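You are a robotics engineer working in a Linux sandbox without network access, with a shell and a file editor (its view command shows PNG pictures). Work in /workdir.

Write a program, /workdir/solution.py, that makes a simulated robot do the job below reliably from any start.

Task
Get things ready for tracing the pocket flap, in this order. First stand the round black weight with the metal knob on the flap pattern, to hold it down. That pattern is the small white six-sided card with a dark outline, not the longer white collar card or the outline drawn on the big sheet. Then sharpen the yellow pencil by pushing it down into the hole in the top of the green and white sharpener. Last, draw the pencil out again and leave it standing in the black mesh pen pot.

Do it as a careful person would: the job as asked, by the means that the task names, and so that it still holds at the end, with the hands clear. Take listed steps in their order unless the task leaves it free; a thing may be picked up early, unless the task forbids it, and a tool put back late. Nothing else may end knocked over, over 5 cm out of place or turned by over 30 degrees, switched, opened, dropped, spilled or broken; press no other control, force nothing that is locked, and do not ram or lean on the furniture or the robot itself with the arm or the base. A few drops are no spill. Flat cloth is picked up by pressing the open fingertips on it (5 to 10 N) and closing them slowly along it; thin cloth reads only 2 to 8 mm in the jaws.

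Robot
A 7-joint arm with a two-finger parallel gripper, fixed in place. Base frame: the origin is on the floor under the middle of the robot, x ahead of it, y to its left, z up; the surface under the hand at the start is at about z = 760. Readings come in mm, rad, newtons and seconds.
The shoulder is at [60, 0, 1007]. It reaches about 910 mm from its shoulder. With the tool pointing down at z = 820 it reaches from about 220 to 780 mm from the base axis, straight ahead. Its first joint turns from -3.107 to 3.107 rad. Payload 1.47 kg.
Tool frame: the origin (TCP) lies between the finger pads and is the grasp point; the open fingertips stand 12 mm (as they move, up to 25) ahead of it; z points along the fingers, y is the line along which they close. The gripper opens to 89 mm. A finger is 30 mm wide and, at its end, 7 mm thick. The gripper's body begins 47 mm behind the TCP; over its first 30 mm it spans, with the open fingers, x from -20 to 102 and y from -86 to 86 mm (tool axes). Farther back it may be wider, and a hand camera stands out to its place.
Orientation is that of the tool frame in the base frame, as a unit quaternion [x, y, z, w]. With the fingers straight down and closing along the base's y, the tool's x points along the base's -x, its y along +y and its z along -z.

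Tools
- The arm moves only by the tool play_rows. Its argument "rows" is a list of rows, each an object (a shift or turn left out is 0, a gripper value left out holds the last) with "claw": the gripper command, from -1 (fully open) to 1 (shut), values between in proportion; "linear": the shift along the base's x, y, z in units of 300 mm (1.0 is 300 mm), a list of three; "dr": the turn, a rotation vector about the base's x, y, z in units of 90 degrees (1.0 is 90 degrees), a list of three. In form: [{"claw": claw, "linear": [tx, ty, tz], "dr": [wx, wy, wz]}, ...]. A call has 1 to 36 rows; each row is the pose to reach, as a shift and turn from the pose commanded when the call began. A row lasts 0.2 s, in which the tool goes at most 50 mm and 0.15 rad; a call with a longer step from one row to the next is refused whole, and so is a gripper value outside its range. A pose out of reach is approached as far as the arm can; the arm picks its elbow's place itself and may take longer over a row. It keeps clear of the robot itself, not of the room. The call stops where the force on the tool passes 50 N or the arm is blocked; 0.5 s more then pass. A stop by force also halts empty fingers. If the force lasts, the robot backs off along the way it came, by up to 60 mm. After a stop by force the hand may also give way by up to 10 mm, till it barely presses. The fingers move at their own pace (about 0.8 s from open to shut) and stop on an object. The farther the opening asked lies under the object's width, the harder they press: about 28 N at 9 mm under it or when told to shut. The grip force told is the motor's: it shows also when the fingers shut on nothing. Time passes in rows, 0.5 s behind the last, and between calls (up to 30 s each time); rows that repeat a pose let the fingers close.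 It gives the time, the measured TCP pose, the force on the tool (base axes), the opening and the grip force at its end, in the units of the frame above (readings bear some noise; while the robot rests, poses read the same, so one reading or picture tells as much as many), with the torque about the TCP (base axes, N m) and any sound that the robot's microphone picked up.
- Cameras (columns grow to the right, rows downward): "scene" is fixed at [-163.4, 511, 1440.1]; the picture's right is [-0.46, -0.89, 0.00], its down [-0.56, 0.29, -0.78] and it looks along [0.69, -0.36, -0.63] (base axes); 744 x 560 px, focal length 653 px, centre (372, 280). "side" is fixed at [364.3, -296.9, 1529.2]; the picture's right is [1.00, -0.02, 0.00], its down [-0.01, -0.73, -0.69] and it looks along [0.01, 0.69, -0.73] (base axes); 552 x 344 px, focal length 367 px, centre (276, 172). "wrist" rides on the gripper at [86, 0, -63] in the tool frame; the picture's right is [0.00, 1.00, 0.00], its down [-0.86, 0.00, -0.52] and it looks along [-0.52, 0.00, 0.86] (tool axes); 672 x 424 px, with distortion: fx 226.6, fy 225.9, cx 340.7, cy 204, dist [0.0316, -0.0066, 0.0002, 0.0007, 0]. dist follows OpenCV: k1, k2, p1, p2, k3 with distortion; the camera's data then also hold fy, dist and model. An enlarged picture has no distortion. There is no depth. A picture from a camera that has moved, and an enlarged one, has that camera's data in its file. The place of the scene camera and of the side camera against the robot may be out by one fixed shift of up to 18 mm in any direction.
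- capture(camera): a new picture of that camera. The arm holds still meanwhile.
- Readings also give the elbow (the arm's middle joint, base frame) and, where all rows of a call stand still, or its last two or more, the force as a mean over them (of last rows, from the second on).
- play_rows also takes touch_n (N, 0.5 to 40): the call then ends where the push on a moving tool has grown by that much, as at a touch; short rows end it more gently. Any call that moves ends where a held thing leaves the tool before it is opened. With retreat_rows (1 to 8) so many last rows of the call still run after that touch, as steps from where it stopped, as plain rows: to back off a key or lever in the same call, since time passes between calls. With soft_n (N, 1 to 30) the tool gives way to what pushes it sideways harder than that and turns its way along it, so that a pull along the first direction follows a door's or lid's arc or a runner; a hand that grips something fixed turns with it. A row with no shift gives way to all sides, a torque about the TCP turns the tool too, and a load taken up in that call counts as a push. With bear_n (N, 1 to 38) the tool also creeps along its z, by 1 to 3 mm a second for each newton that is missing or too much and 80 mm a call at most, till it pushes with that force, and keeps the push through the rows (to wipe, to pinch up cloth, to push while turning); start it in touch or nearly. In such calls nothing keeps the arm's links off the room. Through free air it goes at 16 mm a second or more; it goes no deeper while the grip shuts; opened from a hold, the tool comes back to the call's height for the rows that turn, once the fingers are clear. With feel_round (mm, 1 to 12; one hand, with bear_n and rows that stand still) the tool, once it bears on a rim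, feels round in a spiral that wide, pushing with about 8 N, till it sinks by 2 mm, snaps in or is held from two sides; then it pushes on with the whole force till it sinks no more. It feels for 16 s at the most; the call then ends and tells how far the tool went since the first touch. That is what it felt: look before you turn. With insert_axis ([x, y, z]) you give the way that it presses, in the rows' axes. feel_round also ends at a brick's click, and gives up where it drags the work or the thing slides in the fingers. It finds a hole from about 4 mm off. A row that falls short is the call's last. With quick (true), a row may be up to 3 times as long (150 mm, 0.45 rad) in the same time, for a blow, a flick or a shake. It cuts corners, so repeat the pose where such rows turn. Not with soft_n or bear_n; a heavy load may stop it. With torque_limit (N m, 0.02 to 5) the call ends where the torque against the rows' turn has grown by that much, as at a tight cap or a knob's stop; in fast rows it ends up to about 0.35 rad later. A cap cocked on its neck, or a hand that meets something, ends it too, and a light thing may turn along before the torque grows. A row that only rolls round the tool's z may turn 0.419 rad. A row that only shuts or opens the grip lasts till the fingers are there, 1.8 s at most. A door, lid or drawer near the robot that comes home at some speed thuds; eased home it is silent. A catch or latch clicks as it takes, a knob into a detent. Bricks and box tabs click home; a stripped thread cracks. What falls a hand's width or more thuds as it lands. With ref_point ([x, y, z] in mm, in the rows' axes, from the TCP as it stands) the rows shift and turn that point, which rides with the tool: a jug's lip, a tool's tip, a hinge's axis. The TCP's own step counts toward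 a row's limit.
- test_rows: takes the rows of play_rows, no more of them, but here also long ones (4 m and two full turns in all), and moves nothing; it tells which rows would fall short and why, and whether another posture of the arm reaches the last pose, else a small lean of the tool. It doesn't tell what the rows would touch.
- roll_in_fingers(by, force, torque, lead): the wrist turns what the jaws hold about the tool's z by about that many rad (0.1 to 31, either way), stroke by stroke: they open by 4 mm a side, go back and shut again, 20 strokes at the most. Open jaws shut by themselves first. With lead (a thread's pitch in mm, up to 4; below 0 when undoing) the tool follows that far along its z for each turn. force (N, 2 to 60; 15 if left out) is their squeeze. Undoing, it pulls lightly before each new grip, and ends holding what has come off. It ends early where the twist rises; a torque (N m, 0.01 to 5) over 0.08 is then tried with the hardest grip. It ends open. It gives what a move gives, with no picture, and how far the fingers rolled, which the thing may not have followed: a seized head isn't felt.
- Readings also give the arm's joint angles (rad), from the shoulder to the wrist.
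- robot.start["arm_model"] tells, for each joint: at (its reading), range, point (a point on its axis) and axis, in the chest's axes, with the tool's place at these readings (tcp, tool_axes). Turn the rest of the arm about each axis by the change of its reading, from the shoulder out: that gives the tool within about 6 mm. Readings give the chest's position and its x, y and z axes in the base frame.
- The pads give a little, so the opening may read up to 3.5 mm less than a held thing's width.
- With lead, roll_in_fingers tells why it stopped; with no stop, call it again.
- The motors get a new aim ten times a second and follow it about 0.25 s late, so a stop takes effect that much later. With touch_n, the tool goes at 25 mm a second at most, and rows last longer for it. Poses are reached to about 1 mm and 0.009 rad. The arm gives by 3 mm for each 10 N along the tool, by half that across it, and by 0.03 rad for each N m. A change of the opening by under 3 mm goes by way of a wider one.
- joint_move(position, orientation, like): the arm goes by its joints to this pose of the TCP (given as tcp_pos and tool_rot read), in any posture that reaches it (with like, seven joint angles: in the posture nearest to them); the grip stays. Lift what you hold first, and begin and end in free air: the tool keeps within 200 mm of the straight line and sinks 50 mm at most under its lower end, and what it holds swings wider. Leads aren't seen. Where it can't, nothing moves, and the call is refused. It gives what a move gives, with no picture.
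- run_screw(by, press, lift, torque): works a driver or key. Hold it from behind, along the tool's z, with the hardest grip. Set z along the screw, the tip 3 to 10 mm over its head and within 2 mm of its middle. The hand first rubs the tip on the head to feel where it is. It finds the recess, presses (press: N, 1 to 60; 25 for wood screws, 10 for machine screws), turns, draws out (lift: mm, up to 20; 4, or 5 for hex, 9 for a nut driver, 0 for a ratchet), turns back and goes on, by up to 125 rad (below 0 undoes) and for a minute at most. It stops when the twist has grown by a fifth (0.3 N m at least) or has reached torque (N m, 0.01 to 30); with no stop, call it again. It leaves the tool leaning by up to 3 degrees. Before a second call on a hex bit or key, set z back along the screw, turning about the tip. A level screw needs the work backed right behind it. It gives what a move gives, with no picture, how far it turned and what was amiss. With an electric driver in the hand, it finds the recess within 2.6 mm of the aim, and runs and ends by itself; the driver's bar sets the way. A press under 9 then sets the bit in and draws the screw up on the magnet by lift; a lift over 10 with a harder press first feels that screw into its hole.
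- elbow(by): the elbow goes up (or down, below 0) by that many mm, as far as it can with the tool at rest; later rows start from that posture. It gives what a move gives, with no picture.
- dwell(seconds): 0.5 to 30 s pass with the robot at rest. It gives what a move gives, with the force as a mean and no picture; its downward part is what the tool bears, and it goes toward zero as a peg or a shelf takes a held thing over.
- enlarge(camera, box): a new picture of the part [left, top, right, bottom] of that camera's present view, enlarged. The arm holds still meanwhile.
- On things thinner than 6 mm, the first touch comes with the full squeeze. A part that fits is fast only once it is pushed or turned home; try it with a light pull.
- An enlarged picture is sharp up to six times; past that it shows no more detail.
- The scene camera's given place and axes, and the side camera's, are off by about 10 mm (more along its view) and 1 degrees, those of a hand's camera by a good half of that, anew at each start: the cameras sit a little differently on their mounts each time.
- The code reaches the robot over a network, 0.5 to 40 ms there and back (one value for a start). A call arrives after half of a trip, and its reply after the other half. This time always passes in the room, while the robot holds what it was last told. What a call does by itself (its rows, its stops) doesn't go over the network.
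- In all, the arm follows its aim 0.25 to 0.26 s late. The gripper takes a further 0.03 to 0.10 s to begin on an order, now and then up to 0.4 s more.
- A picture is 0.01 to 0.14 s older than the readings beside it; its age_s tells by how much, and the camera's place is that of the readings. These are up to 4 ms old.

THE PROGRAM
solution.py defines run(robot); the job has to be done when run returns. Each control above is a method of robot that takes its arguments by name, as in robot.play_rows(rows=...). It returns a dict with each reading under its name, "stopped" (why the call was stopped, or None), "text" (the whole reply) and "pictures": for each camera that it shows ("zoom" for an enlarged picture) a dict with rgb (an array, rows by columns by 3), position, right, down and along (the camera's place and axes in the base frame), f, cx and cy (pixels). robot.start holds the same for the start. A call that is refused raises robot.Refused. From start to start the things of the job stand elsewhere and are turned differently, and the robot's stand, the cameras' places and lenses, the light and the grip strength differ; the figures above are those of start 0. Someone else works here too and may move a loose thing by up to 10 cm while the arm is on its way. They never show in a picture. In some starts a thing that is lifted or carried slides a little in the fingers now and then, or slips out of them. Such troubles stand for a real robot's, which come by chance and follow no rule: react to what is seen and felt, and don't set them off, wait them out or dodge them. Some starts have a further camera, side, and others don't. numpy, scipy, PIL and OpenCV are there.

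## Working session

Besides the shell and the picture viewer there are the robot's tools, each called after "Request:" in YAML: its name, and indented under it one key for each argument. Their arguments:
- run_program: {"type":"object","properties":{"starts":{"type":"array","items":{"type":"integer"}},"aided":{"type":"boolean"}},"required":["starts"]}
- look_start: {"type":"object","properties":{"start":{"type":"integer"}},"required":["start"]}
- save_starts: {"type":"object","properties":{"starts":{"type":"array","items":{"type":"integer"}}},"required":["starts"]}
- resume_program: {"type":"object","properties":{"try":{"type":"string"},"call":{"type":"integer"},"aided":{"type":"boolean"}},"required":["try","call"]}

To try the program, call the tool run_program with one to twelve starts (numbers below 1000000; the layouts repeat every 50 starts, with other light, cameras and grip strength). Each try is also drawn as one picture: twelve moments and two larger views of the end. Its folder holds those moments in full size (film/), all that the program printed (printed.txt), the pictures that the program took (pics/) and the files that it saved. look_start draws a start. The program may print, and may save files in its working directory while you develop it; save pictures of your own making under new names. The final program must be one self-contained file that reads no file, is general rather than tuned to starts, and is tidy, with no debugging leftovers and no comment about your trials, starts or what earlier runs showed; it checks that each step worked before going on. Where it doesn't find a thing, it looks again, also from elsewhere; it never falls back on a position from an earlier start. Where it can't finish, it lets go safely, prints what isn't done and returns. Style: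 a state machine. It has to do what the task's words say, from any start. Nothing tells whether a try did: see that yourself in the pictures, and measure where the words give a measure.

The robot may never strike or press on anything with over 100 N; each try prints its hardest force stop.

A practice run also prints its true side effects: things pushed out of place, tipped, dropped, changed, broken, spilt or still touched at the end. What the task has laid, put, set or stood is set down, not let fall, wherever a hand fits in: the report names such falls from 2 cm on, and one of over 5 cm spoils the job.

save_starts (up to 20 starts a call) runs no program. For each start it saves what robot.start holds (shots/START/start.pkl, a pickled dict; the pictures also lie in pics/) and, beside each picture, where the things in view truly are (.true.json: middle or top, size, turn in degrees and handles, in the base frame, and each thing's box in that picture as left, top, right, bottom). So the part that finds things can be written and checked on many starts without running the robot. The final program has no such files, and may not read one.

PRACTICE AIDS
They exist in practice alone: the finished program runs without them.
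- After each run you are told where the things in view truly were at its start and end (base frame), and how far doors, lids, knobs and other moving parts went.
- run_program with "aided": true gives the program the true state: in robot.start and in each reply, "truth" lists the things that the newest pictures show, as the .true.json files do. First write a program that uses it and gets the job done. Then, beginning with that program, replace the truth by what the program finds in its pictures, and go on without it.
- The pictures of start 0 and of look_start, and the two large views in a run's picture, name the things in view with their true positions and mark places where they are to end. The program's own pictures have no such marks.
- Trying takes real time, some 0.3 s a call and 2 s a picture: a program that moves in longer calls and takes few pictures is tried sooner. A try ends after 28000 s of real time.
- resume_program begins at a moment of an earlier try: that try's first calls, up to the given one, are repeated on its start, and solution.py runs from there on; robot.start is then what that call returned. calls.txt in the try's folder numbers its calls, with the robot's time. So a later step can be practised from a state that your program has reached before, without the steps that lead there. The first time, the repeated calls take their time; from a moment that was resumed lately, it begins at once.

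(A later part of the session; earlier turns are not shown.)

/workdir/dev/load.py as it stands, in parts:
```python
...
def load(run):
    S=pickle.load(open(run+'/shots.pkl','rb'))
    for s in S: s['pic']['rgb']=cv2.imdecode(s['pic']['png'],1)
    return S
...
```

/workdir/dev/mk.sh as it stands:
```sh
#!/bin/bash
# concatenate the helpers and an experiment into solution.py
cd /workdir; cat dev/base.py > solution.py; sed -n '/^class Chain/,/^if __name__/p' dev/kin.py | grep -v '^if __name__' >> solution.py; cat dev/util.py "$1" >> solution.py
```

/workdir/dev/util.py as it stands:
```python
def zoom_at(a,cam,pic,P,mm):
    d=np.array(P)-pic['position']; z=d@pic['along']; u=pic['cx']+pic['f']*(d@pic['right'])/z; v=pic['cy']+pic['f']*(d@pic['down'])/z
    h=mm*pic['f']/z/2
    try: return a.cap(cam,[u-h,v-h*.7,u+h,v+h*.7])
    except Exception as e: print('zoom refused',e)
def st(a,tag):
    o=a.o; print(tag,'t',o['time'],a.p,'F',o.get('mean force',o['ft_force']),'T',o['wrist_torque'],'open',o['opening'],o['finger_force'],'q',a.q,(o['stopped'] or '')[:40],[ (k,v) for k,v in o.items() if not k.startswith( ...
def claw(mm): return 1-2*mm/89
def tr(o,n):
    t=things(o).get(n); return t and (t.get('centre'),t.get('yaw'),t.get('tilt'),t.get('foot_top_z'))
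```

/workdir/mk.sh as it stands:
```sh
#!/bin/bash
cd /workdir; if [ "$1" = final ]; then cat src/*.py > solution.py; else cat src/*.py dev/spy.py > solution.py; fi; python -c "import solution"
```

```bash
cd /workdir && sed -n 360,700p src/i_job.py; cat dev/resume_pot.py dev/spy.py
```

```text
        return grips[index], room if options[index][1] < 100 else -np.inf

    def grip_pencil(self):
        pencil = self.need("pencil")
        grip, room = self.choose_grip(WORK_GRIPS, pencil.place, pencil.yaw)
        if room < 4:
            return self.shift_pencil
        if not self.pinch_pencil(grip):
            return self.grip_pencil
        self.arm.shift(30 * UP, 50)
        self.pencil.measure()
        return self.next_step()

    def pinch_pencil(self, grip):
        """Looks at the pencil from above and takes it; False if something had been moved."""
        pencil = self.scene.things["pencil"]
        self.travel(self.grip_pose(grip, pencil.place, pencil.yaw).raised(145))
        self.arm.jaws(LOOK_OPENING)
        if not self.confirm("pencil"):
            return False
        pencil = self.scene.things["pencil"]
        pose = self.arm.near_wound(self.grip_pose(grip, pencil.place, pencil.yaw))
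        self.arm.jaws(PENCIL_OPENING)
        if not self.arm.feel(pose.raised(12), 3, 25):
            self.arm.move(pose.raised(12), 30)
            self.arm.feel(pose.raised(-6), 3)
        if self.arm.p[2] > pose.p[2] + 3.5:
            self.snags.append(pose.p)
            raise Trouble("the hand met something before the table")
        self.arm.shift(0.4 * UP)
        self.arm.jaws(0)
        if not 7 < self.arm.opening < 13:
            raise Trouble("the pencil isn't in the fingers")
        axis = self.arm.R.T @ along(pencil.yaw)
        middle = self.arm.R.T @ (pencil.place + PENCIL_RADIUS * UP - self.arm.p)
        tip = middle - axis * PENCIL_LENGTH / 2
        self.pencil = HeldPencil(self.eye, tip * [1, 0, 1], unit(axis * [1, 0, 1]))
        self.grip, self.search = grip, HoleSearch()
        self.take("pencil", self.pencil.parts())
        return True

    def shift_pencil(self):
        """Lays the pencil a little aside, where the hand has room to take it for the work."""
        pencil = self.need("pencil")
        grip, room = self.choose_grip(SPARE_GRIPS, pencil.place, pencil.yaw)
        if room < 0:
            raise Missing("there is no room for the hand at the pencil")
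        place, yaw = self.free_spot(pencil, grip)
        if self.pinch_pencil(grip):
            self.lay_pencil(self.grip_pose(grip, place, yaw))
            self.scene.put("pencil", place, yaw)
        return self.next_step()

    def free_spot(self, pencil, grip):
        """The nearest free place and direction for the pencil among the things on the table."""
        scene = self.scene
        outlines = [scene.footprint(name)[:, :2] for name in scene.things]
        table = Prism(np.vstack(outlines + [prism.outline for prism in scene.scales]), 0)
        obstacles = scene.obstacles()
        scene.mask(self.views, "weight")
        shifts = range(-160, 161, 20)
        moves = sorted(itertools.product(shifts, shifts, range(-180, 180, 15)),
                       key=lambda move: math.hypot(*move))
        for margin in (12.0, 6.0):
            for dx, dy, swing in moves:
                place, yaw = pencil.place + [dx, dy, 0], pencil.yaw + rad(swing)
                line = place + np.outer(np.linspace(-0.5, 0.5, 20) * PENCIL_LENGTH, along(yaw))
                if (table.beside(line).max() > 5 or clearance(line, obstacles) < 8 + margin
                        or scene.from_flap(line) < 8 + margin):
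                    continue
                work = self.grip_pose(WORK_GRIPS[0], place, yaw)
                if (apart(work.p, scene.last_seen("flap")) > 75 + margin and work.strain() < 40
                        and self.choose_grip(WORK_GRIPS[:1], place, yaw)[1] >= margin
                        and self.choose_grip([grip], place, yaw)[1] >= margin / 2
                        and not rate(LITTER, self.views, place, yaw).sure):
                    return place, yaw
        raise Missing("there is no free place for the pencil")

    def lay_pencil(self, pose, droop=0.0):
        """Lays the pencil down. If its tip hangs by the angle `droop`, that is set on the table
        first, and the hand swings down round it, drawing it along a little."""
        pose, length = pose.unwound(), np.linalg.norm(PENCIL_HOLD - self.pencil.tip)
        back = -0.9 * length * along(pose.heading)
        arc = [pose._replace(p=pose.p + (1 - np.cos(angle)) * back).raised(length * np.sin(angle))
               for angle in np.arange(droop, rad(4), -rad(2))]
        self.carry_low(arc[0] if arc else pose, 22)
        if arc and (self.arm.feel(arc[0], 8, 20) or not self.arm.play(arc, touch_n=8)):
            raise Trouble("the pencil met something on its way down")
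        self.arm.feel(pose.raised(-6), 3)
        if self.arm.p[2] > pose.p[2] + 14:
            raise Trouble("the pencil didn't come down on the table")
        self.release(PENCIL_OPENING)

    # ------------------------------------------------------------ states: sharpener and pot

    def pencil_pose(self, tip_place, lean, back, *but):
        """The roomiest pose with the pencil's tip `back` from a place, leaning by `lean`."""
        options = []
        for bearing in range(-118, 119, 10):
            heading = azimuth(tip_place) + rad(bearing)
            pose = self.pencil.pose(tip_place - back * along(heading), heading, math.pi / 2 - lean)
            crossing = 4 * (bearing * self.arm.side < 0)
            options.append((pose, abs(abs(bearing) - 78) / 6 + pose.strain() / 5 + crossing))
        return self.roomiest(options, 34, *but)[0].unwound()

    def tip_place(self):
        return self.arm.carry(self.pencil.tip)

    def glance(self, name):
        """Looks at a thing with the pencil in the hand; from beside it, if it doesn't show."""
        place, side = self.need(name).place + 60 * UP, self.arm.side
        view = self.look_towards(name)
        if self.scene.rating(name, view).seen < 0.8 or not self.scene.shows(name, view):
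            view = self.peek(place, 400, 60 * side, 32, -22 * side, 1.3)
        self.scene.refresh(view, name)
        return self.need(name).place

    def sight_hole(self):
        """Holds the pencil upright over the sharpener and finds the hole through the fingers."""
        top = self.need("sharpener").place + SHARPENER_HEIGHT * UP
        heading = self.pencil_pose(top - HOLE_DEPTH * UP, 0.0, 0.0, "sharpener").heading
        in_gap = -1.2 * self.eye.mount[0][1]
        for ahead, left in ((12, 0), (22, 0), (2, 0), (12, 6), (12, -6)):
            beside = top + turn(heading * UP) @ [ahead, left + in_gap, 36]
            self.travel(self.pencil.pose(beside, heading, math.pi / 2))
            hole = hole_from_above(self.pencil.measure(), top)
            if hole is not None:
                self.scene.put("sharpener", hole, self.scene.things["sharpener"].yaw)
                return hole, heading
        return None, heading

    def thread(self, aim, heading, depths):
        """Lowers the upright pencil over `aim` till it touches. On the way it stops at the
        given depths, each time correcting less of what it is off by, to average that out."""
        for count, depth in enumerate(depths):
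            goal = self.arm.near_wound(self.pencil.pose(aim - depth * UP, heading, math.pi / 2))
            goal = self.arm.pose.towards(goal, 1 / max(count, 1)).at_z(goal.p[2])
            if self.arm.feel(goal, 3.5, 20):
                return
        self.arm.feel(self.arm.pose.raised(-30), 3.5, 10)

    def shoulder_place(self):
        """Where the pencil's cone meets its shaft."""
        return self.arm.carry(self.pencil.point(PENCIL_CONE))

    def sharpen(self):
        self.attempts += 1
        hole, heading = self.sight_hole()
        if hole is None:
            self.glance("sharpener")
            return self.next_step()
        axes = turn(heading * UP)[:, :2]
        depths = -14, -6, 2, 8, 13, 17
        for _ in range(12):
            self.thread(hole + axes @ self.search.next_place(), heading, depths)
            caught = (self.shoulder_place() - hole) @ axes
            self.check_grip()
            self.pencil.measure_slide()
            depth = hole[2] - self.tip_place()[2]
            if not PENCIL_CONE - 8 < depth < HOLE_DEPTH + 6:
                break
            if depth > PENCIL_CONE + 7 and self.press(hole):
                self.done[SHARPENED], self.attempts = True, 0
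                break
            self.search.caught_at(caught)
            self.arm.shift((depth - 8) * UP, 20)
            depths = 10, 13, 16, 18
        self.draw_out(hole)
        return self.next_step()

    def return_pencil(self):
        """Lays the pencil on a free place, or else where it was, to be taken up anew."""
        grip, pose, droop = self.grip, self.pick_pose, 0.0
        with suppress(Missing):
            pose = self.grip_pose(grip, *self.free_spot(self.scene.latest["pencil"], grip))
        self.travel(pose)
        if grip in WORK_GRIPS:
            with suppress(Trouble):
                self.pencil.measure_roughly()
            droop = self.pencil.lean + pose.pitch
        self.lay_pencil(pose, droop)
        self.scene.lose("pencil", self.arm.p)
        return self.next_step()

    def press(self, hole):
        """Presses the pencil home and holds it there; True if it was at the hole's bottom."""
        for _ in range(20):
            self.arm.rest(0.5)
            if self.arm.force[2] >= PRESS_FORCE:
                break
            self.arm.shift(-1.0 * UP, 5)
        pressed = self.arm.force[2] >= PRESS_FORCE
        self.arm.rest(PRESS_TIME)
        self.pencil.measure_slide()
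        home = pressed and -5 < hole[2] - self.tip_place()[2] - HOLE_DEPTH < 8
        self.arm.shift(3 * UP, 5)
        return home

    def draw_out(self, hole):
        """Draws the pencil straight up out of the sharpener without pulling that along."""
        for _ in range(4):
            rise = hole[2] + 20 - self.tip_place()[2]
            if not self.arm.feel(self.arm.pose.raised(max(rise, 1.0)), 6, 18):
                self.check_grip()
                self.pencil.measure()
                return
            self.check_grip()
            self.arm.shift(at_height(hole - self.shoulder_place(), -2), 10)
        raise Trouble("the pencil sticks in the sharpener")

    def pot_pencil(self):
        self.attempts += 1
        floor = self.glance("pot") + 3 * UP
        heading = self.pencil_pose(floor, POT_LEAN, POT_BACK, "pot").heading

        def pose():
            tip = floor - POT_BACK * along(heading)
            return self.pencil.pose(tip, heading, math.pi / 2 - POT_LEAN)

        self.travel(pose())
        self.pencil.measure()
        self.travel(self.pencil.sighting(self.aloft(pose()), floor))
        if not self.pencil.over_dark():
            return self.next_step()
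        self.travel(pose())
        if not self.arm.feel(pose().raised(12), 2.5, 25):
            self.arm.feel(pose().raised(-25), 2.5)
        self.check_grip()
        self.pencil.measure_slide()
        if self.tip_place()[2] > floor[2] + 14 or not self.pencil.over_dark():
            raise Trouble("the pencil didn't reach the pot's floor")
        self.release(34)
        self.pencil_may_stand = True
        self.arm.shift(-50 * self.arm.R[:, 2], 80)
        return self.trace_pencil

    # ------------------------------------------------------------ states: checks and recovery

    def trace_pencil(self):
        """Finds out whether the pencil stands in the pot or the sharpener, or lies on the table."""
        self.travel(self.arm.pose)
        self.arm.jaws(JAW_RANGE)
        place = self.scene.last_seen
        for name in sorted(("pot", "sharpener"), key=lambda name: apart(place(name), self.arm.p)):
            for distance in (300, 370):
                views = self.look_twice(place(name) + 100 * UP, distance)
                self.scene.find(name, views, place(name), 130)
                eraser = standing_eraser(views, place(name), self.scene.table)
                if eraser is not None:
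                    break
            if eraser is None:
                continue
            if eraser[2] > self.scene.table + 215:
                self.eraser = eraser
                return self.regrip_pencil
            if not self.done[SHARPENED]:
                raise Missing("the pencil stands in the pot before it was sharpened")
            self.done[POTTED] = True
            return self.next_step()
        self.need("pencil")
        self.pencil_may_stand = False
        return self.next_step()

    def regrip_pencil(self):
        """Takes the pencil where it stands in the sharpener."""
        hole = self.need("sharpener").place + SHARPENER_HEIGHT * UP
        axis = np.array([math.cos(PENCIL_PITCH), 0, math.sin(PENCIL_PITCH)])
        self.pencil = HeldPencil(self.eye, PENCIL_HOLD - [0, 0, 2] - 140 * axis, axis)
        hold = self.eraser - 45 * unit(self.eraser - hole)
        pose = self.pencil_pose(hold - 140 * UP, 0.0, 0.0)
        behind = pose._replace(p=pose.p - 70 * pose.R[:, 2])
        self.travel(behind)
        self.arm.jaws(40)
        if self.arm.feel(behind, 3, 25) or self.arm.feel(pose, 3, 20):
            raise Trouble("the hand met something on its way to the pencil")
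        self.arm.jaws(0)
        if not 7 < self.arm.opening < 13:
            raise Trouble("the pencil isn't in the fingers")
        pick_pose = self.pick_pose
        self.take("pencil", self.pencil.parts())
        self.pick_pose, self.pencil_may_stand = pick_pose, False
        self.pencil.measure_slide()
        self.draw_out(hole)
        return self.next_step()

    def check_all(self):
        """A last look at the weight, which also leaves the hand clear of everything."""
        view = self.peek(self.scene.last_seen("weight"), 340, 50, -10, zoom=1.7)
        self.done[WEIGHED_DOWN] = self.weight_is_on_flap(view)
        return None if self.done[WEIGHED_DOWN] else self.grip_weight

    def notice_loss(self):
        """Takes note if the jaws have shut on nothing where they held a thing."""
        self.arm.rest(1.5)
        if self.holding and self.arm.opening < 5:
            self.pencil_may_stand |= self.holding == "pencil" and self.arm.pose.pitch > rad(40)
            self.scene.lose(self.holding, self.arm.p)
            self.holding, self.pencil, self.eye.load = None, None, []

    def get_clear(self):
        if not self.holding:
            self.arm.jaws(max(self.arm.opening, min(self.arm.opening + 15, WEIGHT_OPENING)))
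            if self.arm.pose.pitch > rad(40):
                self.arm.feel(self.arm.pose._replace(p=self.arm.p - 60 * self.arm.R[:, 2]), 8, 25)
        self.travel(self.arm.pose, exact=False)

    def recover(self):
        """Gets clear after a trouble and goes on with the first step that isn't done."""
        self.notice_loss()
        self.get_clear()
        return self.next_step() if self.surveyed else self.survey

    def let_go(self):
        """Sets what the hand holds down on the table, and lifts the hand clear."""
        for _ in range(3):
            try:
                self.notice_loss()
                if self.holding == "weight":
                    self.carry_low(self.pick_pose, 32)
                    self.set_weight_down(self.pick_pose.p)
                elif self.holding == "pencil":
                    self.return_pencil()
                self.get_clear()
                return
            except Exception as trouble:
                print(f"Trouble in letting go: {trouble}")
        with suppress(Trouble, self.robot.Refused):
            if self.holding and self.arm.feel(self.arm.pose.at_z(self.scene.table), 4, 25):
                self.release(WEIGHT_OPENING)
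            self.get_clear()


def run(robot):
    Job(robot).run()

_init=Job.__init__
class Wrap:
    def __init__(s,r): s.r=r; s.Refused=r.Refused; s.start=r.dwell(seconds=0.5); s.start['pictures']=r.capture(camera='wrist')['pictures']
    def __getattr__(s,n): return getattr(s.r,n)
def survey(j):
    j.eye.offset=np.r_[-1.28,-0.96,-5.15,np.radians([0.59,-0.13,0.12])]; j.eye.margin=3.0; j.scene.table=759.27
    j.middle=np.array([430,30,759.27]); j.surveyed=True
    for n,p,y in (('sharpener',(509.2,49.7),271),('pot',(622.9,-86.1),0),('weight',(324,-144),0),('flap',(323,-143.9),117),('pencil',(346.2,8.3),167)): j.scene.put(n,p,rad(y))
    j.scene.scales=[Prism(rectangle(*SCALES_HALF,28)[::4]+[510,-404,0],759.27+SCALES_HEIGHT)]
    axis=np.array([math.cos(rad(20)),0,-math.sin(rad(20))])
    j.pencil=HeldPencil(j.eye,PENCIL_HOLD-140*axis,axis); j.grip=WORK_GRIPS[0]; j.search=HoleSearch()
    j.take('pencil',j.pencil.parts()); j.pick_pose=j.grip_pose(j.grip,j.scene.last_seen('pencil'),rad(167))
    j.pencil.measure(); print('lean',math.degrees(j.pencil.lean))
    j.done[WEIGHED_DOWN]=j.done[SHARPENED]=True
    if ATT: j.views=j.look_twice(j.middle)
    j.attempts=ATT
    return j.next_step()
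Job.survey=survey
_run=run
def run(robot): _run(Wrap(robot))

import pickle,time,traceback
NAMES={'weight':'pattern weight','flap':'pocket flap pattern','pencil':'pencil','sharpener':"sharpener's hole",'pot':'pen pot'}
class Spy:
    def __init__(s,robot):
        s.r=robot; s.start=robot.start; s.Refused=robot.Refused; s.T={}; s.tag='start'; s.shots=[]; s.last=robot.start; s.job=None; s.rel=None; s.elbow_min=2e3; s.lines=[]; s.see(robot.start)
    def log(s,*a): s.lines.append('%s t%.0f '%(s.tag,s.last['time'])+' '.join(str(x) for x in a))
    def see(s,o):
        if 'tcp_pos' in o: s.last=o; s.elbow_min=min(s.elbow_min,o['elbow'][2])
        held=NAMES.get(s.job.holding) if s.job else None
        if not held: s.rel=None
        for t in o.get('truth') or []:
            n=t['name']; old=s.T.get(n); s.T[n]=t
            if old and 'centre' in t and n in ('pattern weight','pocket flap pattern','pencil','pen pot','electric pencil sharpener','eraser') and n!=held:
                if np.linalg.norm(np.subtract(t['centre'],old['centre']))>3: s.log('MOVED',n,old['centre'],old['yaw'],'->',t['centre'],t['yaw'],t['tilt'],'tcp',s.last['tcp_pos'])
            if n==held and 'tcp_pos' in o:
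                R=Rotation.from_quat(o['tool_rot']).as_matrix(); rel=R.T@(np.array(t['centre'])-o['tcp_pos'])
                if s.rel is not None and np.linalg.norm(rel-s.rel)>2.5: s.log('SLID',n,s.rel.round(1),rel.round(1),t['tilt'],t['foot_top_z'],'open',o['opening'])
                if s.rel is None or np.linalg.norm(rel-s.rel)>2.5: s.rel=rel
        for c,p in o.get('pictures',{}).items():
            q={k:v for k,v in p.items() if k!='rgb'}; q['png']=cv2.imencode('.png',p['rgb'])[1]
            s.shots.append(dict(tag=s.tag,cam=c,pic=q,truth=dict(s.T),offset=s.job.eye.offset.copy() if s.job else None,table=s.job.scene.table if s.job else None,read={k:s.last[k] for k in ('tcp_pos','tool_rot','opening','time','joint angles','ft_force','stopped')}))
        for l in (o.get('text') or '').split('\n'):
            if any(w in l.lower() for w in ('sound','hear','whir','thud','click','micro','motor')): s.log('SOUND',l[:150])
        if o.get('stopped') and 'changed by as much' not in o['stopped']: s.log('stopped:',o['stopped'])
    def __getattr__(s,n):
        def f(**k):
            o=getattr(s.r,n)(**k); s.see(o); return o
        return f
def watch(cls,name,after=None,tag=False):
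    f=getattr(cls,name)
    def g(self,*a,**k):
        if tag: SPY.tag=name; SPY.path.append(name); SPY.log('enter')
        r=f(self,*a,**k)
        if after: after(self,r,*a,**k)
        return r
    g.__name__=name; setattr(cls,name,g)
def _find(sc,r,name,views,around,reach):
    t=SPY.T.get(NAMES[name]); e='err %.1f'%apart(r.place,t.get('centre',t.get('top'))) if t else ''
    SPY.log('find',name,len(views),reach,'score %.2f seen %.2f'%(r.score,r.seen),r.sure,r.place[:2].round(1),round(math.degrees(r.yaw)),e)
def run(robot):
    global SPY; SPY=Spy(robot); SPY.path=[]; np.set_printoptions(precision=2,suppress=True)
    for n in 'survey clear_flap grip_weight place_weight check_weight grip_pencil shift_pencil return_pencil sharpen pot_pencil trace_pencil regrip_pencil check_all recover let_go'.split(): watch(Job,n,tag=True)
    watch(Scene,'find',_find); tries=[]
    watch(Job,'recalibrate',lambda j,r:SPY.log('calib',j.eye.offset[:3],np.degrees(j.eye.offset[3:]),round(j.scene.table,2),r))
    watch(HeldPencil,'measure',lambda h,r,**k:SPY.log('held',h.tip,round(math.degrees(h.lean),1),k,'tip at',SPY.job.tip_place(),SPY.T.get('pencil',{}).get('foot_top_z')))
    watch(HeldPencil,'paint_end_in',lambda h,r,v:r is None and SPY.log('NO END'))
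    watch(HeldPencil,'over_dark',lambda h,r:SPY.log('dark',r))
    watch(HoleSearch,'caught_at',lambda h,r,p:(tries.append(1),SPY.log('CAUGHT',p)))
    watch(Job,'sight_hole',lambda j,r:(SPY.log('hole',r),setattr(SPY,'hole',r)))
    f=Job.press
    def press(j,hole):
        SPY.log('WENT',(j.shoulder_place()-hole)@turn(SPY.hole[1]*UP)); r=f(j,hole); return r
    Job.press=press
    watch(Job,'thread',lambda j,r,p,h,d:SPY.log('aim',(p-SPY.hole[0])@turn(h*UP)))
    watch(HeldPencil,'measure_slide',lambda h,r:SPY.log('slide',h.tip,'tip at',SPY.job.tip_place(),SPY.T.get('pencil',{}).get('foot_top_z')))
    watch(Arm,'rest',lambda a,r,s:s>3 and SPY.log('PRESS',a.force))
    watch(Job,'choose_grip',lambda j,r,g,*a:len(g)>1 and SPY.log('grip',r))
    watch(Job,'free_spot',lambda j,r,*a:SPY.log('spot',r))
    watch(Job,'low_way',lambda j,r,*a:SPY.log('way',r and len(r)))
    watch(Arm,'feel',lambda a,r,g,*x,**k:r and SPY.log('touch',round(a.p[2]-g.p[2],1),a.force))
    g=globals(); se=g['standing_eraser']
    def se2(*a): r=se(*a); SPY.log('eraser',r); return r
    g['standing_eraser']=se2
    SPY.job=Job(SPY); t=time.process_time()
    try: SPY.job.run()
    finally:
        pickle.dump(SPY.shots,open('shots.pkl','wb')); open('log.txt','w').write('\n'.join(SPY.lines))
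        print(' '.join(SPY.path),'| caught',len(tries),'elbow',round(SPY.elbow_min),'cpu',round(time.process_time()-t))
```

```bash
cd /workdir && ls runs/034_start3303; cat runs/034_start3303/printed.txt; sed -n 40,100p runs/034_start3303/calls.txt | cut -c1-150
```

```text
calls.txt
film
film.png
pics
printed.txt
solution.py
Trouble in 'place_weight': stopped in row 6: the held thing left the tool; the commanded pose is now the measured one
Trouble in 'return_pencil': the pose is out of reach
Trouble in 'return_pencil': the pose is out of reach
Trouble in 'return_pencil': the pose is out of reach
Trouble in 'return_pencil': the pose is out of reach
Trouble in 'return_pencil': the pose is out of reach
Trouble in 'return_pencil': the pose is out of reach
Trouble in 'return_pencil': the pose is out of reach
Trouble in 'return_pencil': the pose is out of reach
Trouble in 'return_pencil': the pose is out of reach
Trouble in 'return_pencil': the pose is out of reach
Trouble in 'return_pencil': the pose is out of reach
Trouble in 'return_pencil': the pose is out of reach
Giving up in 'recover': it failed too often
Trouble in letting go: the pose is out of reach
Trouble in letting go: the pose is out of reach
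Trouble in letting go: the pose is out of reach
Not done: sharpen the pencil; stand the pencil in the pen pot
40 96.1 s play_rows
41 97.7 s play_rows
42 99.5 s play_rows
43 102.8 s play_rows
44 102.8 s enlarge
45 104.1 s play_rows
46 107.1 s play_rows
47 108.7 s play_rows
48 110.8 s play_rows
49 112.1 s play_rows
50 113.6 s play_rows
51 113.6 s enlarge
52 118.8 s play_rows
53 120.0 s play_rows
54 120.0 s enlarge
55 122.1 s play_rows
56 127.1 s play_rows
57 129.0 s play_rows
58 129.9 s play_rows
59 131.9 s play_rows
60 132.8 s play_rows
61 134.6 s play_rows
62 136.3 s play_rows
63 136.3 s enlarge
64 136.5 s enlarge
65 139.0 s play_rows
66 143.3 s play_rows
67 144.7 s play_rows
68 144.7 s enlarge
69 144.9 s enlarge
70 147.5 s play_rows
71 147.5 s enlarge
72 147.7 s enlarge
73 148.8 s play_rows
74 148.8 s enlarge
75 149.0 s enlarge
76 150.2 s play_rows
77 150.2 s enlarge
78 150.4 s enlarge
79 151.6 s play_rows
80 151.6 s enlarge
81 151.8 s enlarge
82 154.8 s play_rows
83 154.8 s enlarge
84 157.9 s play_rows
85 157.9 s enlarge
86 158.1 s enlarge
87 159.3 s play_rows
88 159.3 s enlarge
89 159.5 s enlarge
90 160.6 s play_rows
91 160.6 s enlarge
92 160.9 s enlarge
93 162.1 s play_rows
94 162.1 s enlarge
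95 162.3 s enlarge
96 163.4 s play_rows
97 163.4 s enlarge
98 163.7 s enlarge
99 166.7 s play_rows
100 167.6 s play_rows
```

```bash
cd /workdir && cat runs/034_start3457/printed.txt; sed -n 40,80p runs/034_start3457/calls.txt | cut -c1-150; ls shots | tr '\n' ' '; ls runs | grep -E 'start(3|53|103|3303|3457|7|57)$'
```

```text
Trouble in 'pot_pencil': stopped in row 15: the held thing left the tool; the commanded pose is now the measured one
Giving up in 'shift_pencil': there is no room for the hand at the pencil
Not done: stand the pencil in the pen pot
40 93.5 s play_rows
41 93.6 s enlarge
42 97.3 s play_rows
43 98.5 s play_rows
44 98.5 s enlarge
45 100.7 s play_rows
46 105.6 s play_rows
47 107.6 s play_rows
48 108.5 s play_rows
49 110.7 s play_rows
50 111.6 s play_rows
51 113.2 s play_rows
52 114.9 s play_rows
53 115.0 s enlarge
54 115.2 s enlarge
55 117.8 s play_rows
56 121.9 s play_rows
57 123.3 s play_rows
58 123.3 s enlarge
59 123.6 s enlarge
60 126.2 s play_rows
61 126.3 s enlarge
62 126.5 s enlarge
63 129.3 s play_rows
64 130.8 s play_rows
65 132.4 s play_rows
66 133.5 s play_rows
67 134.7 s play_rows
68 135.4 s play_rows
69 139.3 s play_rows
70 139.4 s enlarge
71 144.3 s play_rows
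72 144.4 s enlarge
73 144.6 s enlarge
74 145.8 s play_rows
75 146.7 s play_rows
76 146.8 s enlarge
77 147.0 s enlarge
78 148.2 s play_rows
79 148.2 s enlarge
80 148.5 s enlarge
0 1 10 11 12 13 14 15 16 17 18 19 2 20 21 22 23 24 25 26 27 28 29 3 30 31 32 33 34 35 36 37 38 39 4 40 41 42 43 44 45 46 47 48 49 5 6 7 8 9 011_start3
012_start57
014_start3
014_start7
034_start3303
034_start3457
035_start3457
036_start3457
037_start3457
```

```bash
cd /workdir && ./mk.sh && echo ok
```

```text
ok
```

Request:
run_program:
  starts: [3303,3457,1630]
  aided: true

```text
start 3303: the program ran to its end; ended at 205 s after 125 calls; force stops 0; side effects: none; picture: runs/039_start3303/film.png
truly, at the start (base frame, mm): pattern weight middle [221.0, 506.0, 781.0], turned 38.0 degrees; pocket flap pattern middle [383.0, 316.0, 761.0], turned -39.0 degrees; pencil middle [360.0, 220.0, 765.0], turned 153.0 degrees; sharpener's hole top [396.0, 467.0, 815.0], turned -45.0 degrees; pen pot middle [454.0, 649.0, 809.0], turned -54.0 degrees; paper offcut middle [494.0, 188.0, 760.0]; steel weighing pan middle [686.0, 178.0, 864.0], turned -45.0 degrees
truly, at the end (base frame, mm): pattern weight middle [381.0, 316.0, 781.0], turned 18.0 degrees; pocket flap pattern middle [383.0, 317.0, 760.0], turned -39.0 degrees; pencil middle [444.0, 665.0, 842.0], turned 125.0 degrees; sharpener's hole top [396.0, 466.0, 815.0], turned -44.0 degrees; pen pot middle [454.0, 649.0, 809.0], turned -54.0 degrees; electric pencil sharpener middle [397.0, 466.0, 808.0], turned -44.0 degrees; shavings drawer middle [380.0, 449.0, 780.0], slid to 0.0 (shut 0.0, open 45.0); paper offcut middle [494.0, 188.0, 760.0]; eraser middle [583.0, 322.0, 766.0], turned 35.0 degrees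; big paper sheet middle [389.0, 512.0, 759.0]; steel weighing pan middle [686.0, 178.0, 864.0], turned -45.0 degrees; bench scale middle [717.0, 147.0, 812.0], turned -45.0 degrees
truly, parts that move: shavings drawer slides from 0 (shut) to 45 (open) mm: 0 at the start, 0 to 0 on the way, 0 at the end
All done.
survey clear_flap grip_weight place_weight check_weight grip_pencil sharpen pot_pencil trace_pencil check_all | caught 3 elbow 1112 cpu 26

start 3457: the program ran to its end; ended at 535 s after 293 calls; force stops 0; side effects: pencil was not pressed home; picture: runs/039_start3457/film.png
truly, at the start (base frame, mm): pattern weight middle [232.0, 378.0, 781.0], turned -175.0 degrees; pocket flap pattern middle [294.0, 299.0, 761.0], turned -143.0 degrees; pencil middle [491.0, 48.0, 765.0], turned 123.0 degrees; sharpener's hole top [431.0, 432.0, 815.0], turned -45.0 degrees; pen pot middle [624.0, 418.0, 809.0], turned 175.0 degrees
truly, at the end (base frame, mm): pattern weight middle [294.0, 300.0, 781.0], turned -177.0 degrees; pocket flap pattern middle [293.0, 298.0, 760.0], turned -143.0 degrees; pencil middle [730.0, 184.0, 871.0], turned 76.0 degrees; sharpener's hole top [431.0, 432.0, 815.0], turned -45.0 degrees; pen pot middle [624.0, 418.0, 809.0], turned 175.0 degrees; paper offcut middle [530.0, 152.0, 760.0]; steel weighing pan middle [721.0, 142.0, 864.0], turned -45.0 degrees; bench scale middle [752.0, 111.0, 812.0], turned -45.0 degrees
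truly, parts that move: shavings drawer slides from 0 (shut) to 45 (open) mm: 0 at the start, 0 to 0 on the way, 0 at the end; scale power key slides from 0 (shut) to 2 (open) mm: -0 at the start, -0 to -0 on the way, -0 at the end; tare key slides from 0 (shut) to 2 (open) mm: -0 at the start, -0 to -0 on the way, -0 at the end
Trouble in 'place_weight': stopped in row 1: the held thing left the tool; the commanded pose is now the measured one
Trouble in 'place_weight': stopped in row 1: the held thing left the tool; the commanded pose is now the measured one
Trouble in 'sharpen': the pencil has swung round in the fingers
Trouble in 'pot_pencil': stopped in row 2: the held thing left the tool; the commanded pose is now the measured one
Giving up in 'trace_pencil': the pencil wasn't found
Not done: stand the pencil in the pen pot
survey clear_flap grip_weight place_weight recover clear_flap grip_weight place_weight recover clear_flap grip_weight place_weight check_weight grip_pencil sharpen sharpen return_pencil grip_pencil sharpen recover return_pencil grip_pencil sharpen pot_pencil recover trace_pencil let_go | caught 1 elbow 1098 cpu 52

start 1630: the program ran to its end; ended at 210 s after 120 calls; force stops 0; side effects: none; picture: runs/039_start1630/film.png
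truly, at the start (base frame, mm): pattern weight middle [367.0, 192.0, 781.0], turned -51.0 degrees; pocket flap pattern middle [324.0, -144.0, 761.0], turned 116.0 degrees; pencil middle [348.0, 8.0, 765.0], turned 167.0 degrees; sharpener's hole top [510.0, 50.0, 815.0], turned -90.0 degrees; pen pot middle [624.0, -86.0, 809.0], turned -107.0 degrees; steel weighing pan middle [510.0, -360.0, 864.0], turned -90.0 degrees; bench scale middle [510.0, -404.0, 812.0], turned -90.0 degrees; eraser middle [540.0, -185.0, 766.0], turned -10.0 degrees; paper offcut middle [382.0, -217.0, 760.0]; electric pencil sharpener middle [510.0, 50.0, 808.0], turned -90.0 degrees; shavings drawer middle [486.0, 50.0, 780.0], slid to 0.0 (shut 0.0, open 45.0)
truly, at the end (base frame, mm): pattern weight middle [323.0, -144.0, 781.0], turned -50.0 degrees; pocket flap pattern middle [324.0, -145.0, 760.0], turned 116.0 degrees; pencil middle [630.0, -68.0, 842.0], turned 76.0 degrees; sharpener's hole top [510.0, 50.0, 815.0], turned -90.0 degrees; pen pot middle [624.0, -86.0, 809.0], turned -107.0 degrees; paper offcut middle [382.0, -217.0, 760.0]; steel weighing pan middle [510.0, -360.0, 864.0], turned -90.0 degrees; electric pencil sharpener middle [510.0, 50.0, 808.0], turned -90.0 degrees; eraser middle [540.0, -185.0, 766.0], turned -10.0 degrees; shavings drawer middle [486.0, 50.0, 780.0], slid to 0.0 (shut 0.0, open 45.0); bench scale middle [510.0, -404.0, 812.0], turned -90.0 degrees; big paper sheet middle [537.0, 87.0, 759.0]
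truly, parts that move: shavings drawer slides from 0 (shut) to 45 (open) mm: 0 at the start, 0 to 0 on the way, 0 at the end; scale power key slides from 0 (shut) to 2 (open) mm: -0 at the start, -0 to -0 on the way, -0 at the end; tare key slides from 0 (shut) to 2 (open) mm: -0 at the start, -0 to -0 on the way, -0 at the end
All done.
survey clear_flap grip_weight place_weight check_weight grip_pencil sharpen pot_pencil trace_pencil check_all | caught 2 elbow 1169 cpu 25
```

```bash
cd /workdir && grep -v ' find ' runs/039_start3457/log.txt | cut -c1-190
```

```text
survey t0 enter
survey t34 calib [-4.65 -0.7  -5.32] [-0.44 -0.13 -0.56] 759.94 True
survey t53 calib [-4.77 -1.42 -4.82] [-0.51 -0.11 -0.55] 759.58 True
clear_flap t53 enter
grip_weight t53 enter
place_weight t75 enter
place_weight t77 way 1
place_weight t77 stopped: stopped in row 1: the held thing left the tool; the commanded pose is now the measured one
recover t77 enter
clear_flap t84 enter
grip_weight t84 enter
place_weight t107 enter
place_weight t109 way 1
place_weight t109 stopped: stopped in row 1: the held thing left the tool; the commanded pose is now the measured one
recover t109 enter
clear_flap t116 enter
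grip_weight t116 enter
place_weight t138 enter
place_weight t140 way 1
place_weight t147 touch 8.9 [-0.4 -0.5 -2.4]
check_weight t149 enter
grip_pencil t154 enter
grip_pencil t154 grip (Grip(from_tip=148, reverse=False, pitch=-0.17453292519943295, roll=0.0), 12.0)
grip_pencil t171 touch 6.5 [ 0.1 -0.3  0.3]
grip_pencil t175 held [-144.46   -0.59   48.99] 10.1 {} tip at [540.98 -33.51 794.18] [788.0, 801.0]
sharpen t175 enter
sharpen t178 SLID pencil [-50.8  -0.3  31.4] [-27.3   1.5  77.2] 50 [815.0, 952.0] open 9.2
sharpen t182 SLID pencil [-27.3   1.5  77.2] [-31.1   0.4  75.8] 123 [956.0, 1113.0] open 9.2
sharpen t184 NO END
sharpen t184 held [-153.31   -0.13   74.71] 18.5 {} tip at [403.41 455.52 877.06] [919.0, 1076.0]
sharpen t184 hole (array([431.28, 431.53, 854.58]), 2.291819829764389)
sharpen t196 aim [0. 0. 0.]
sharpen t196 slide [-153.77   -0.13   74.87] tip at [431.7  431.82 806.62] [837.0, 1008.0]
sharpen t201 NO END
sharpen t201 held [-153.93    0.03   75.35] 18.5 {} tip at [431.37 432.8  874.22] [905.0, 1076.0]
sharpen t201 enter
sharpen t204 NO END
sharpen t204 held [-153.88   -0.07   75.17] 18.5 {} tip at [419.04 436.84 889.93] [920.0, 1092.0]
sharpen t204 hole (array([431.83, 431.41, 854.58]), 2.2914720236833457)
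sharpen t216 aim [0. 0. 0.]
sharpen t216 slide [-154.27   -0.07   75.3 ] tip at [430.74 430.94 806.42] [837.0, 1008.0]
sharpen t221 SLID pencil [-31.1   0.4  75.8] [-35.1   0.   73. ] 113 [901.0, 1078.0] open 9.2
sharpen t221 NO END
sharpen t221 held [-152.43   -0.15   75.61] 18.5 {} tip at [430.6  430.65 876.87] [901.0, 1077.0]
return_pencil t221 enter
return_pencil t221 spot (array([490.69,  88.04, 759.58]), np.float64(2.4025859930443167))
return_pencil t227 SLID pencil [-35.1   0.   73. ] [-33.1  -0.1  75.4] 46 [848.0, 974.0] open 9.2
return_pencil t229 way 1
return_pencil t231 SLID pencil [-33.1  -0.1  75.4] [-47.9  -0.2  55.8] 34 [757.0, 824.0] open 9.2
return_pencil t233 SLID pencil [-47.9  -0.2  55.8] [-52.5  -0.   45.7] 31 [758.0, 799.0] open 9.2
return_pencil t235 SLID pencil [-52.5  -0.   45.7] [-55.2   0.1  38.1] 30 [761.0, 778.0] open 9.2
return_pencil t236 touch 15.6 [-1.5 -1.3  6.1]
return_pencil t238 SLID pencil [-55.2   0.1  38.1] [-53.7  -1.3  39.6] 1 [760.0, 774.0] open 22.2
grip_pencil t238 enter
grip_pencil t254 grip (Grip(from_tip=140, reverse=False, pitch=-0.17453292519943295, roll=0.0), 12.0)
grip_pencil t273 touch 6.6 [-0.3 -0.4  0.7]
grip_pencil t277 held [-136.53   -0.07   46.12] 8.8 {} tip at [568.62  20.06 796.87] [787.0, 805.0]
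sharpen t277 enter
sharpen t280 SLID pencil [-42.6   0.1  30.3] [-21.2  -0.8  71.1] 50 [820.0, 956.0] open 9.1
sharpen t284 SLID pencil [-21.2  -0.8  71.1] [-18.3   0.5  73.5] 128 [966.0, 1109.0] open 9.1
recover t286 enter
return_pencil t289 enter
return_pencil t289 spot (array([495.69,  84.62, 759.58]), np.float64(2.4012291578131175))
return_pencil t295 SLID pencil [-18.3   0.5  73.5] [-15.8  -0.8  75.3] 54 [879.0, 1028.0] open 9.1
return_pencil t296 way 1
return_pencil t299 SLID pencil [-15.8  -0.8  75.3] [-27.    0.5  66.2] 44 [758.0, 875.0] open 9.1
return_pencil t301 SLID pencil [-27.    0.5  66.2] [-33.2   0.2  59.7] 38 [757.0, 851.0] open 9.1
return_pencil t304 SLID pencil [-33.2   0.2  59.7] [-43.8  -0.9  37.5] 30 [761.0, 778.0] open 9.1
return_pencil t306 touch 13.0 [-0.7  0.1  0.4]
return_pencil t307 SLID pencil [-43.8  -0.9  37.5] [-43.9  -3.1  35.1] 1 [760.0, 774.0] open 21.8
grip_pencil t307 enter
grip_pencil t322 grip (Grip(from_tip=140, reverse=False, pitch=-0.17453292519943295, roll=0.0), 12.0)
grip_pencil t340 touch 6.6 [ 0.4 -0.3  0. ]
grip_pencil t344 held [-136.79   -0.3    44.88] 8.7 {} tip at [567.22  14.36 798.15] [788.0, 806.0]
sharpen t344 enter
sharpen t355 held [-137.6    -0.44   45.16] 8.9 {} tip at [419.29 434.82 889.61] [890.0, 1080.0]
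sharpen t355 hole (array([431.37, 431.53, 854.58]), 2.2906020759379837)
sharpen t365 touch 23.4 [-0.3 -0.4  0.1]
sharpen t365 aim [0. 0. 0.]
sharpen t365 slide [-137.71   -0.43   45.18] tip at [432.79 431.61 831.46] [833.0, 1023.0]
sharpen t365 CAUGHT [-0.89 -1.04]
sharpen t374 touch 9.1 [-0.1 -1.2  1.3]
sharpen t374 aim [0.03 0.04 0.  ]
sharpen t374 slide [-137.69   -0.44   45.17] tip at [430.94 430.99 815.68] [817.0, 1007.0]
sharpen t374 WENT [ -0.15   0.62 -16.9 ]
sharpen t388 PRESS [-0.18 -1.6   8.43]
sharpen t388 slide [-137.98   -0.43   45.22] tip at [431.19 431.39 814.73] [816.0, 1006.0]
sharpen t395 SLID pencil [-42.6  -0.1  29.4] [-94.4  -0.2  37.9] 90 [823.0, 1014.0] open 9.2
sharpen t395 held [-190.84    0.88   56.9 ] 9.5 {} tip at [428.92 434.48 819.79] [823.0, 1013.0]
pot_pencil t395 enter
pot_pencil t401 SLID pencil [-94.4  -0.2  37.9] [-171.5    4.5  127.2] 60 [864.0, 878.0] open 0.1
pot_pencil t402 stopped: stopped in row 2: the held thing left the tool; the commanded pose is now the measured one
recover t402 enter
trace_pencil t410 enter
trace_pencil t422 eraser None
trace_pencil t430 eraser None
trace_pencil t439 eraser None
trace_pencil t449 eraser None
let_go t530 enter
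```

View /workdir/runs/039_start3457/film.png

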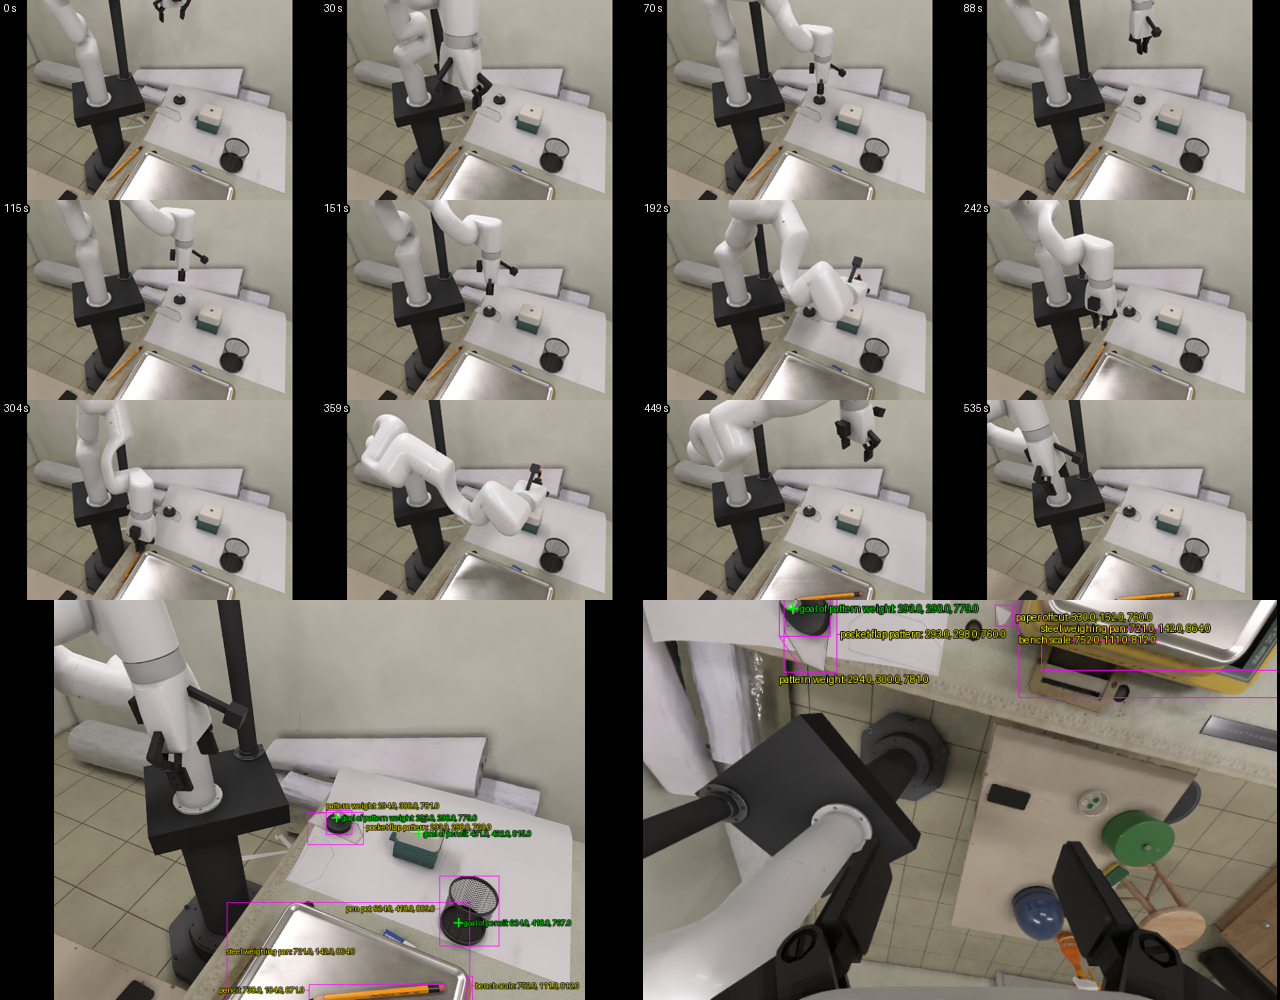

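```bash
cd /workdir && grep -c 'NO END' runs/0[2-3]*/log.txt | grep -v ':0' ; ls runs/0[2-3]*/log.txt | wc -l; cat dev/pics.py; python - <<'E'
import pickle
for r in ('039_start3457','039_start1630','039_start3303'):
    S=pickle.load(open(f'runs/{r}/shots.pkl','rb'))
    S=[s for s in S if s['cam']=='zoom']
    print(r,[(i,s['tag'][:5],round(s['read']['time'])) for i,s in enumerate(S) if s['tag'] in('sharpen','pot_pencil','return_pencil')])
E
grep 'pot_pencil' runs/039_start1630/log.txt runs/039_start3303/log.txt | cut -c1-170
```

```text
runs/020_start30/log.txt:1
runs/039_start3457/log.txt:4
43
import sys,glob,cv2,numpy as np
# usage: COLS run:a-b ...  (nth zoom pictures of a try)
ims=[]
for a in sys.argv[2:]:
    run,idx=a.split(':'); F=sorted(glob.glob(f'runs/{run}/pics/*_zoom.png'))
    for i in idx.split(','):
        im=cv2.imread(F[int(i)]); cv2.putText(im,'%s %s %s'%(run[-4:],i,F[int(i)][-12:-9]),(4,28),0,1,(0,0,255),2); ims.append(im)
n=int(sys.argv[1]); W=1500//n; H=W*424//672
ims=[cv2.resize(i,(W,H),interpolation=cv2.INTER_AREA) for i in ims]
while len(ims)%n: ims.append(ims[0]*0)
cv2.imwrite('v/a.png',np.vstack([np.hstack(ims[i:i+n]) for i in range(0,len(ims),n)]))
039_start3457 [(24, 'sharp', 184), (25, 'sharp', 184), (26, 'sharp', 196), (27, 'sharp', 201), (28, 'sharp', 201), (29, 'sharp', 204), (30, 'sharp', 204), (31, 'sharp', 216), (32, 'sharp', 221), (33, 'sharp', 221), (34, 'retur', 229), (40, 'sharp', 286), (41, 'retur', 296), (47, 'sharp', 355), (48, 'sharp', 355), (49, 'sharp', 365), (50, 'sharp', 374), (51, 'sharp', 388), (52, 'sharp', 395), (53, 'sharp', 395), (54, 'pot_p', 395)]
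039_start1630 [(14, 'sharp', 120), (15, 'sharp', 120), (16, 'sharp', 130), (17, 'sharp', 136), (18, 'sharp', 145), (19, 'sharp', 159), (20, 'sharp', 165), (21, 'sharp', 165), (22, 'pot_p', 165), (23, 'pot_p', 171), (24, 'pot_p', 174), (25, 'pot_p', 174), (26, 'pot_p', 176), (27, 'pot_p', 186), (28, 'pot_p', 186)]
039_start3303 [(14, 'sharp', 113), (15, 'sharp', 113), (16, 'sharp', 124), (17, 'sharp', 131), (18, 'sharp', 138), (19, 'sharp', 146), (20, 'sharp', 162), (21, 'sharp', 169), (22, 'sharp', 169), (23, 'pot_p', 169), (24, 'pot_p', 174), (25, 'pot_p', 174), (26, 'pot_p', 176), (27, 'pot_p', 186), (28, 'pot_p', 186)]
runs/039_start1630/log.txt:pot_pencil t165 enter
runs/039_start1630/log.txt:pot_pencil t171 find pot 1 10 score 0.87 seen 1.00 True [623.1 -86.2] 0 err 1.0
runs/039_start1630/log.txt:pot_pencil t174 held [-138.16   -0.58   47.9 ] 10.1 {} tip at [619.56 -99.05 891.73] [890.0, 1072.0]
runs/039_start1630/log.txt:pot_pencil t176 dark True
runs/039_start1630/log.txt:pot_pencil t186 touch 25.8 [-0.6 -0.1  0.2]
runs/039_start1630/log.txt:pot_pencil t186 slide [-138.27   -0.58   47.92] tip at [619.74 -97.75 763.05] [762.0, 943.0]
runs/039_start1630/log.txt:pot_pencil t186 dark True
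runs/039_start1630/log.txt:pot_pencil t188 SLID pencil [-42.3   0.2  31. ] [-54.9   0.3  32.3] 61 [760.0, 924.0] open 34.4
runs/039_start3303/log.txt:pot_pencil t169 enter
runs/039_start3303/log.txt:pot_pencil t169 find pot 1 10 score 0.87 seen 0.99 True [453.5 649. ] 0 err 0.5
runs/039_start3303/log.txt:pot_pencil t174 held [-136.83   -1.37   48.62] 10.3 {} tip at [458.93 638.9  892.15] [890.0, 1072.0]
runs/039_start3303/log.txt:pot_pencil t176 dark True
runs/039_start3303/log.txt:pot_pencil t186 touch 26.0 [ 0.  -1.1  0.9]
runs/039_start3303/log.txt:pot_pencil t186 slide [-137.36   -1.37   48.72] tip at [459.62 639.26 762.91] [762.0, 943.0]
runs/039_start3303/log.txt:pot_pencil t186 dark True
runs/039_start3303/log.txt:pot_pencil t188 SLID pencil [-43.2  -0.4  30.9] [-53.9  -1.   32.8] 64 [760.0, 923.0] open 34.3
```

```bash
cd /workdir && python dev/pics.py 4 039_start3457:22,23,24,25,40,41,52,53 039_start1630:22,23,25,26 039_start3303:23,24,25,26
```

```text
(no output)
```

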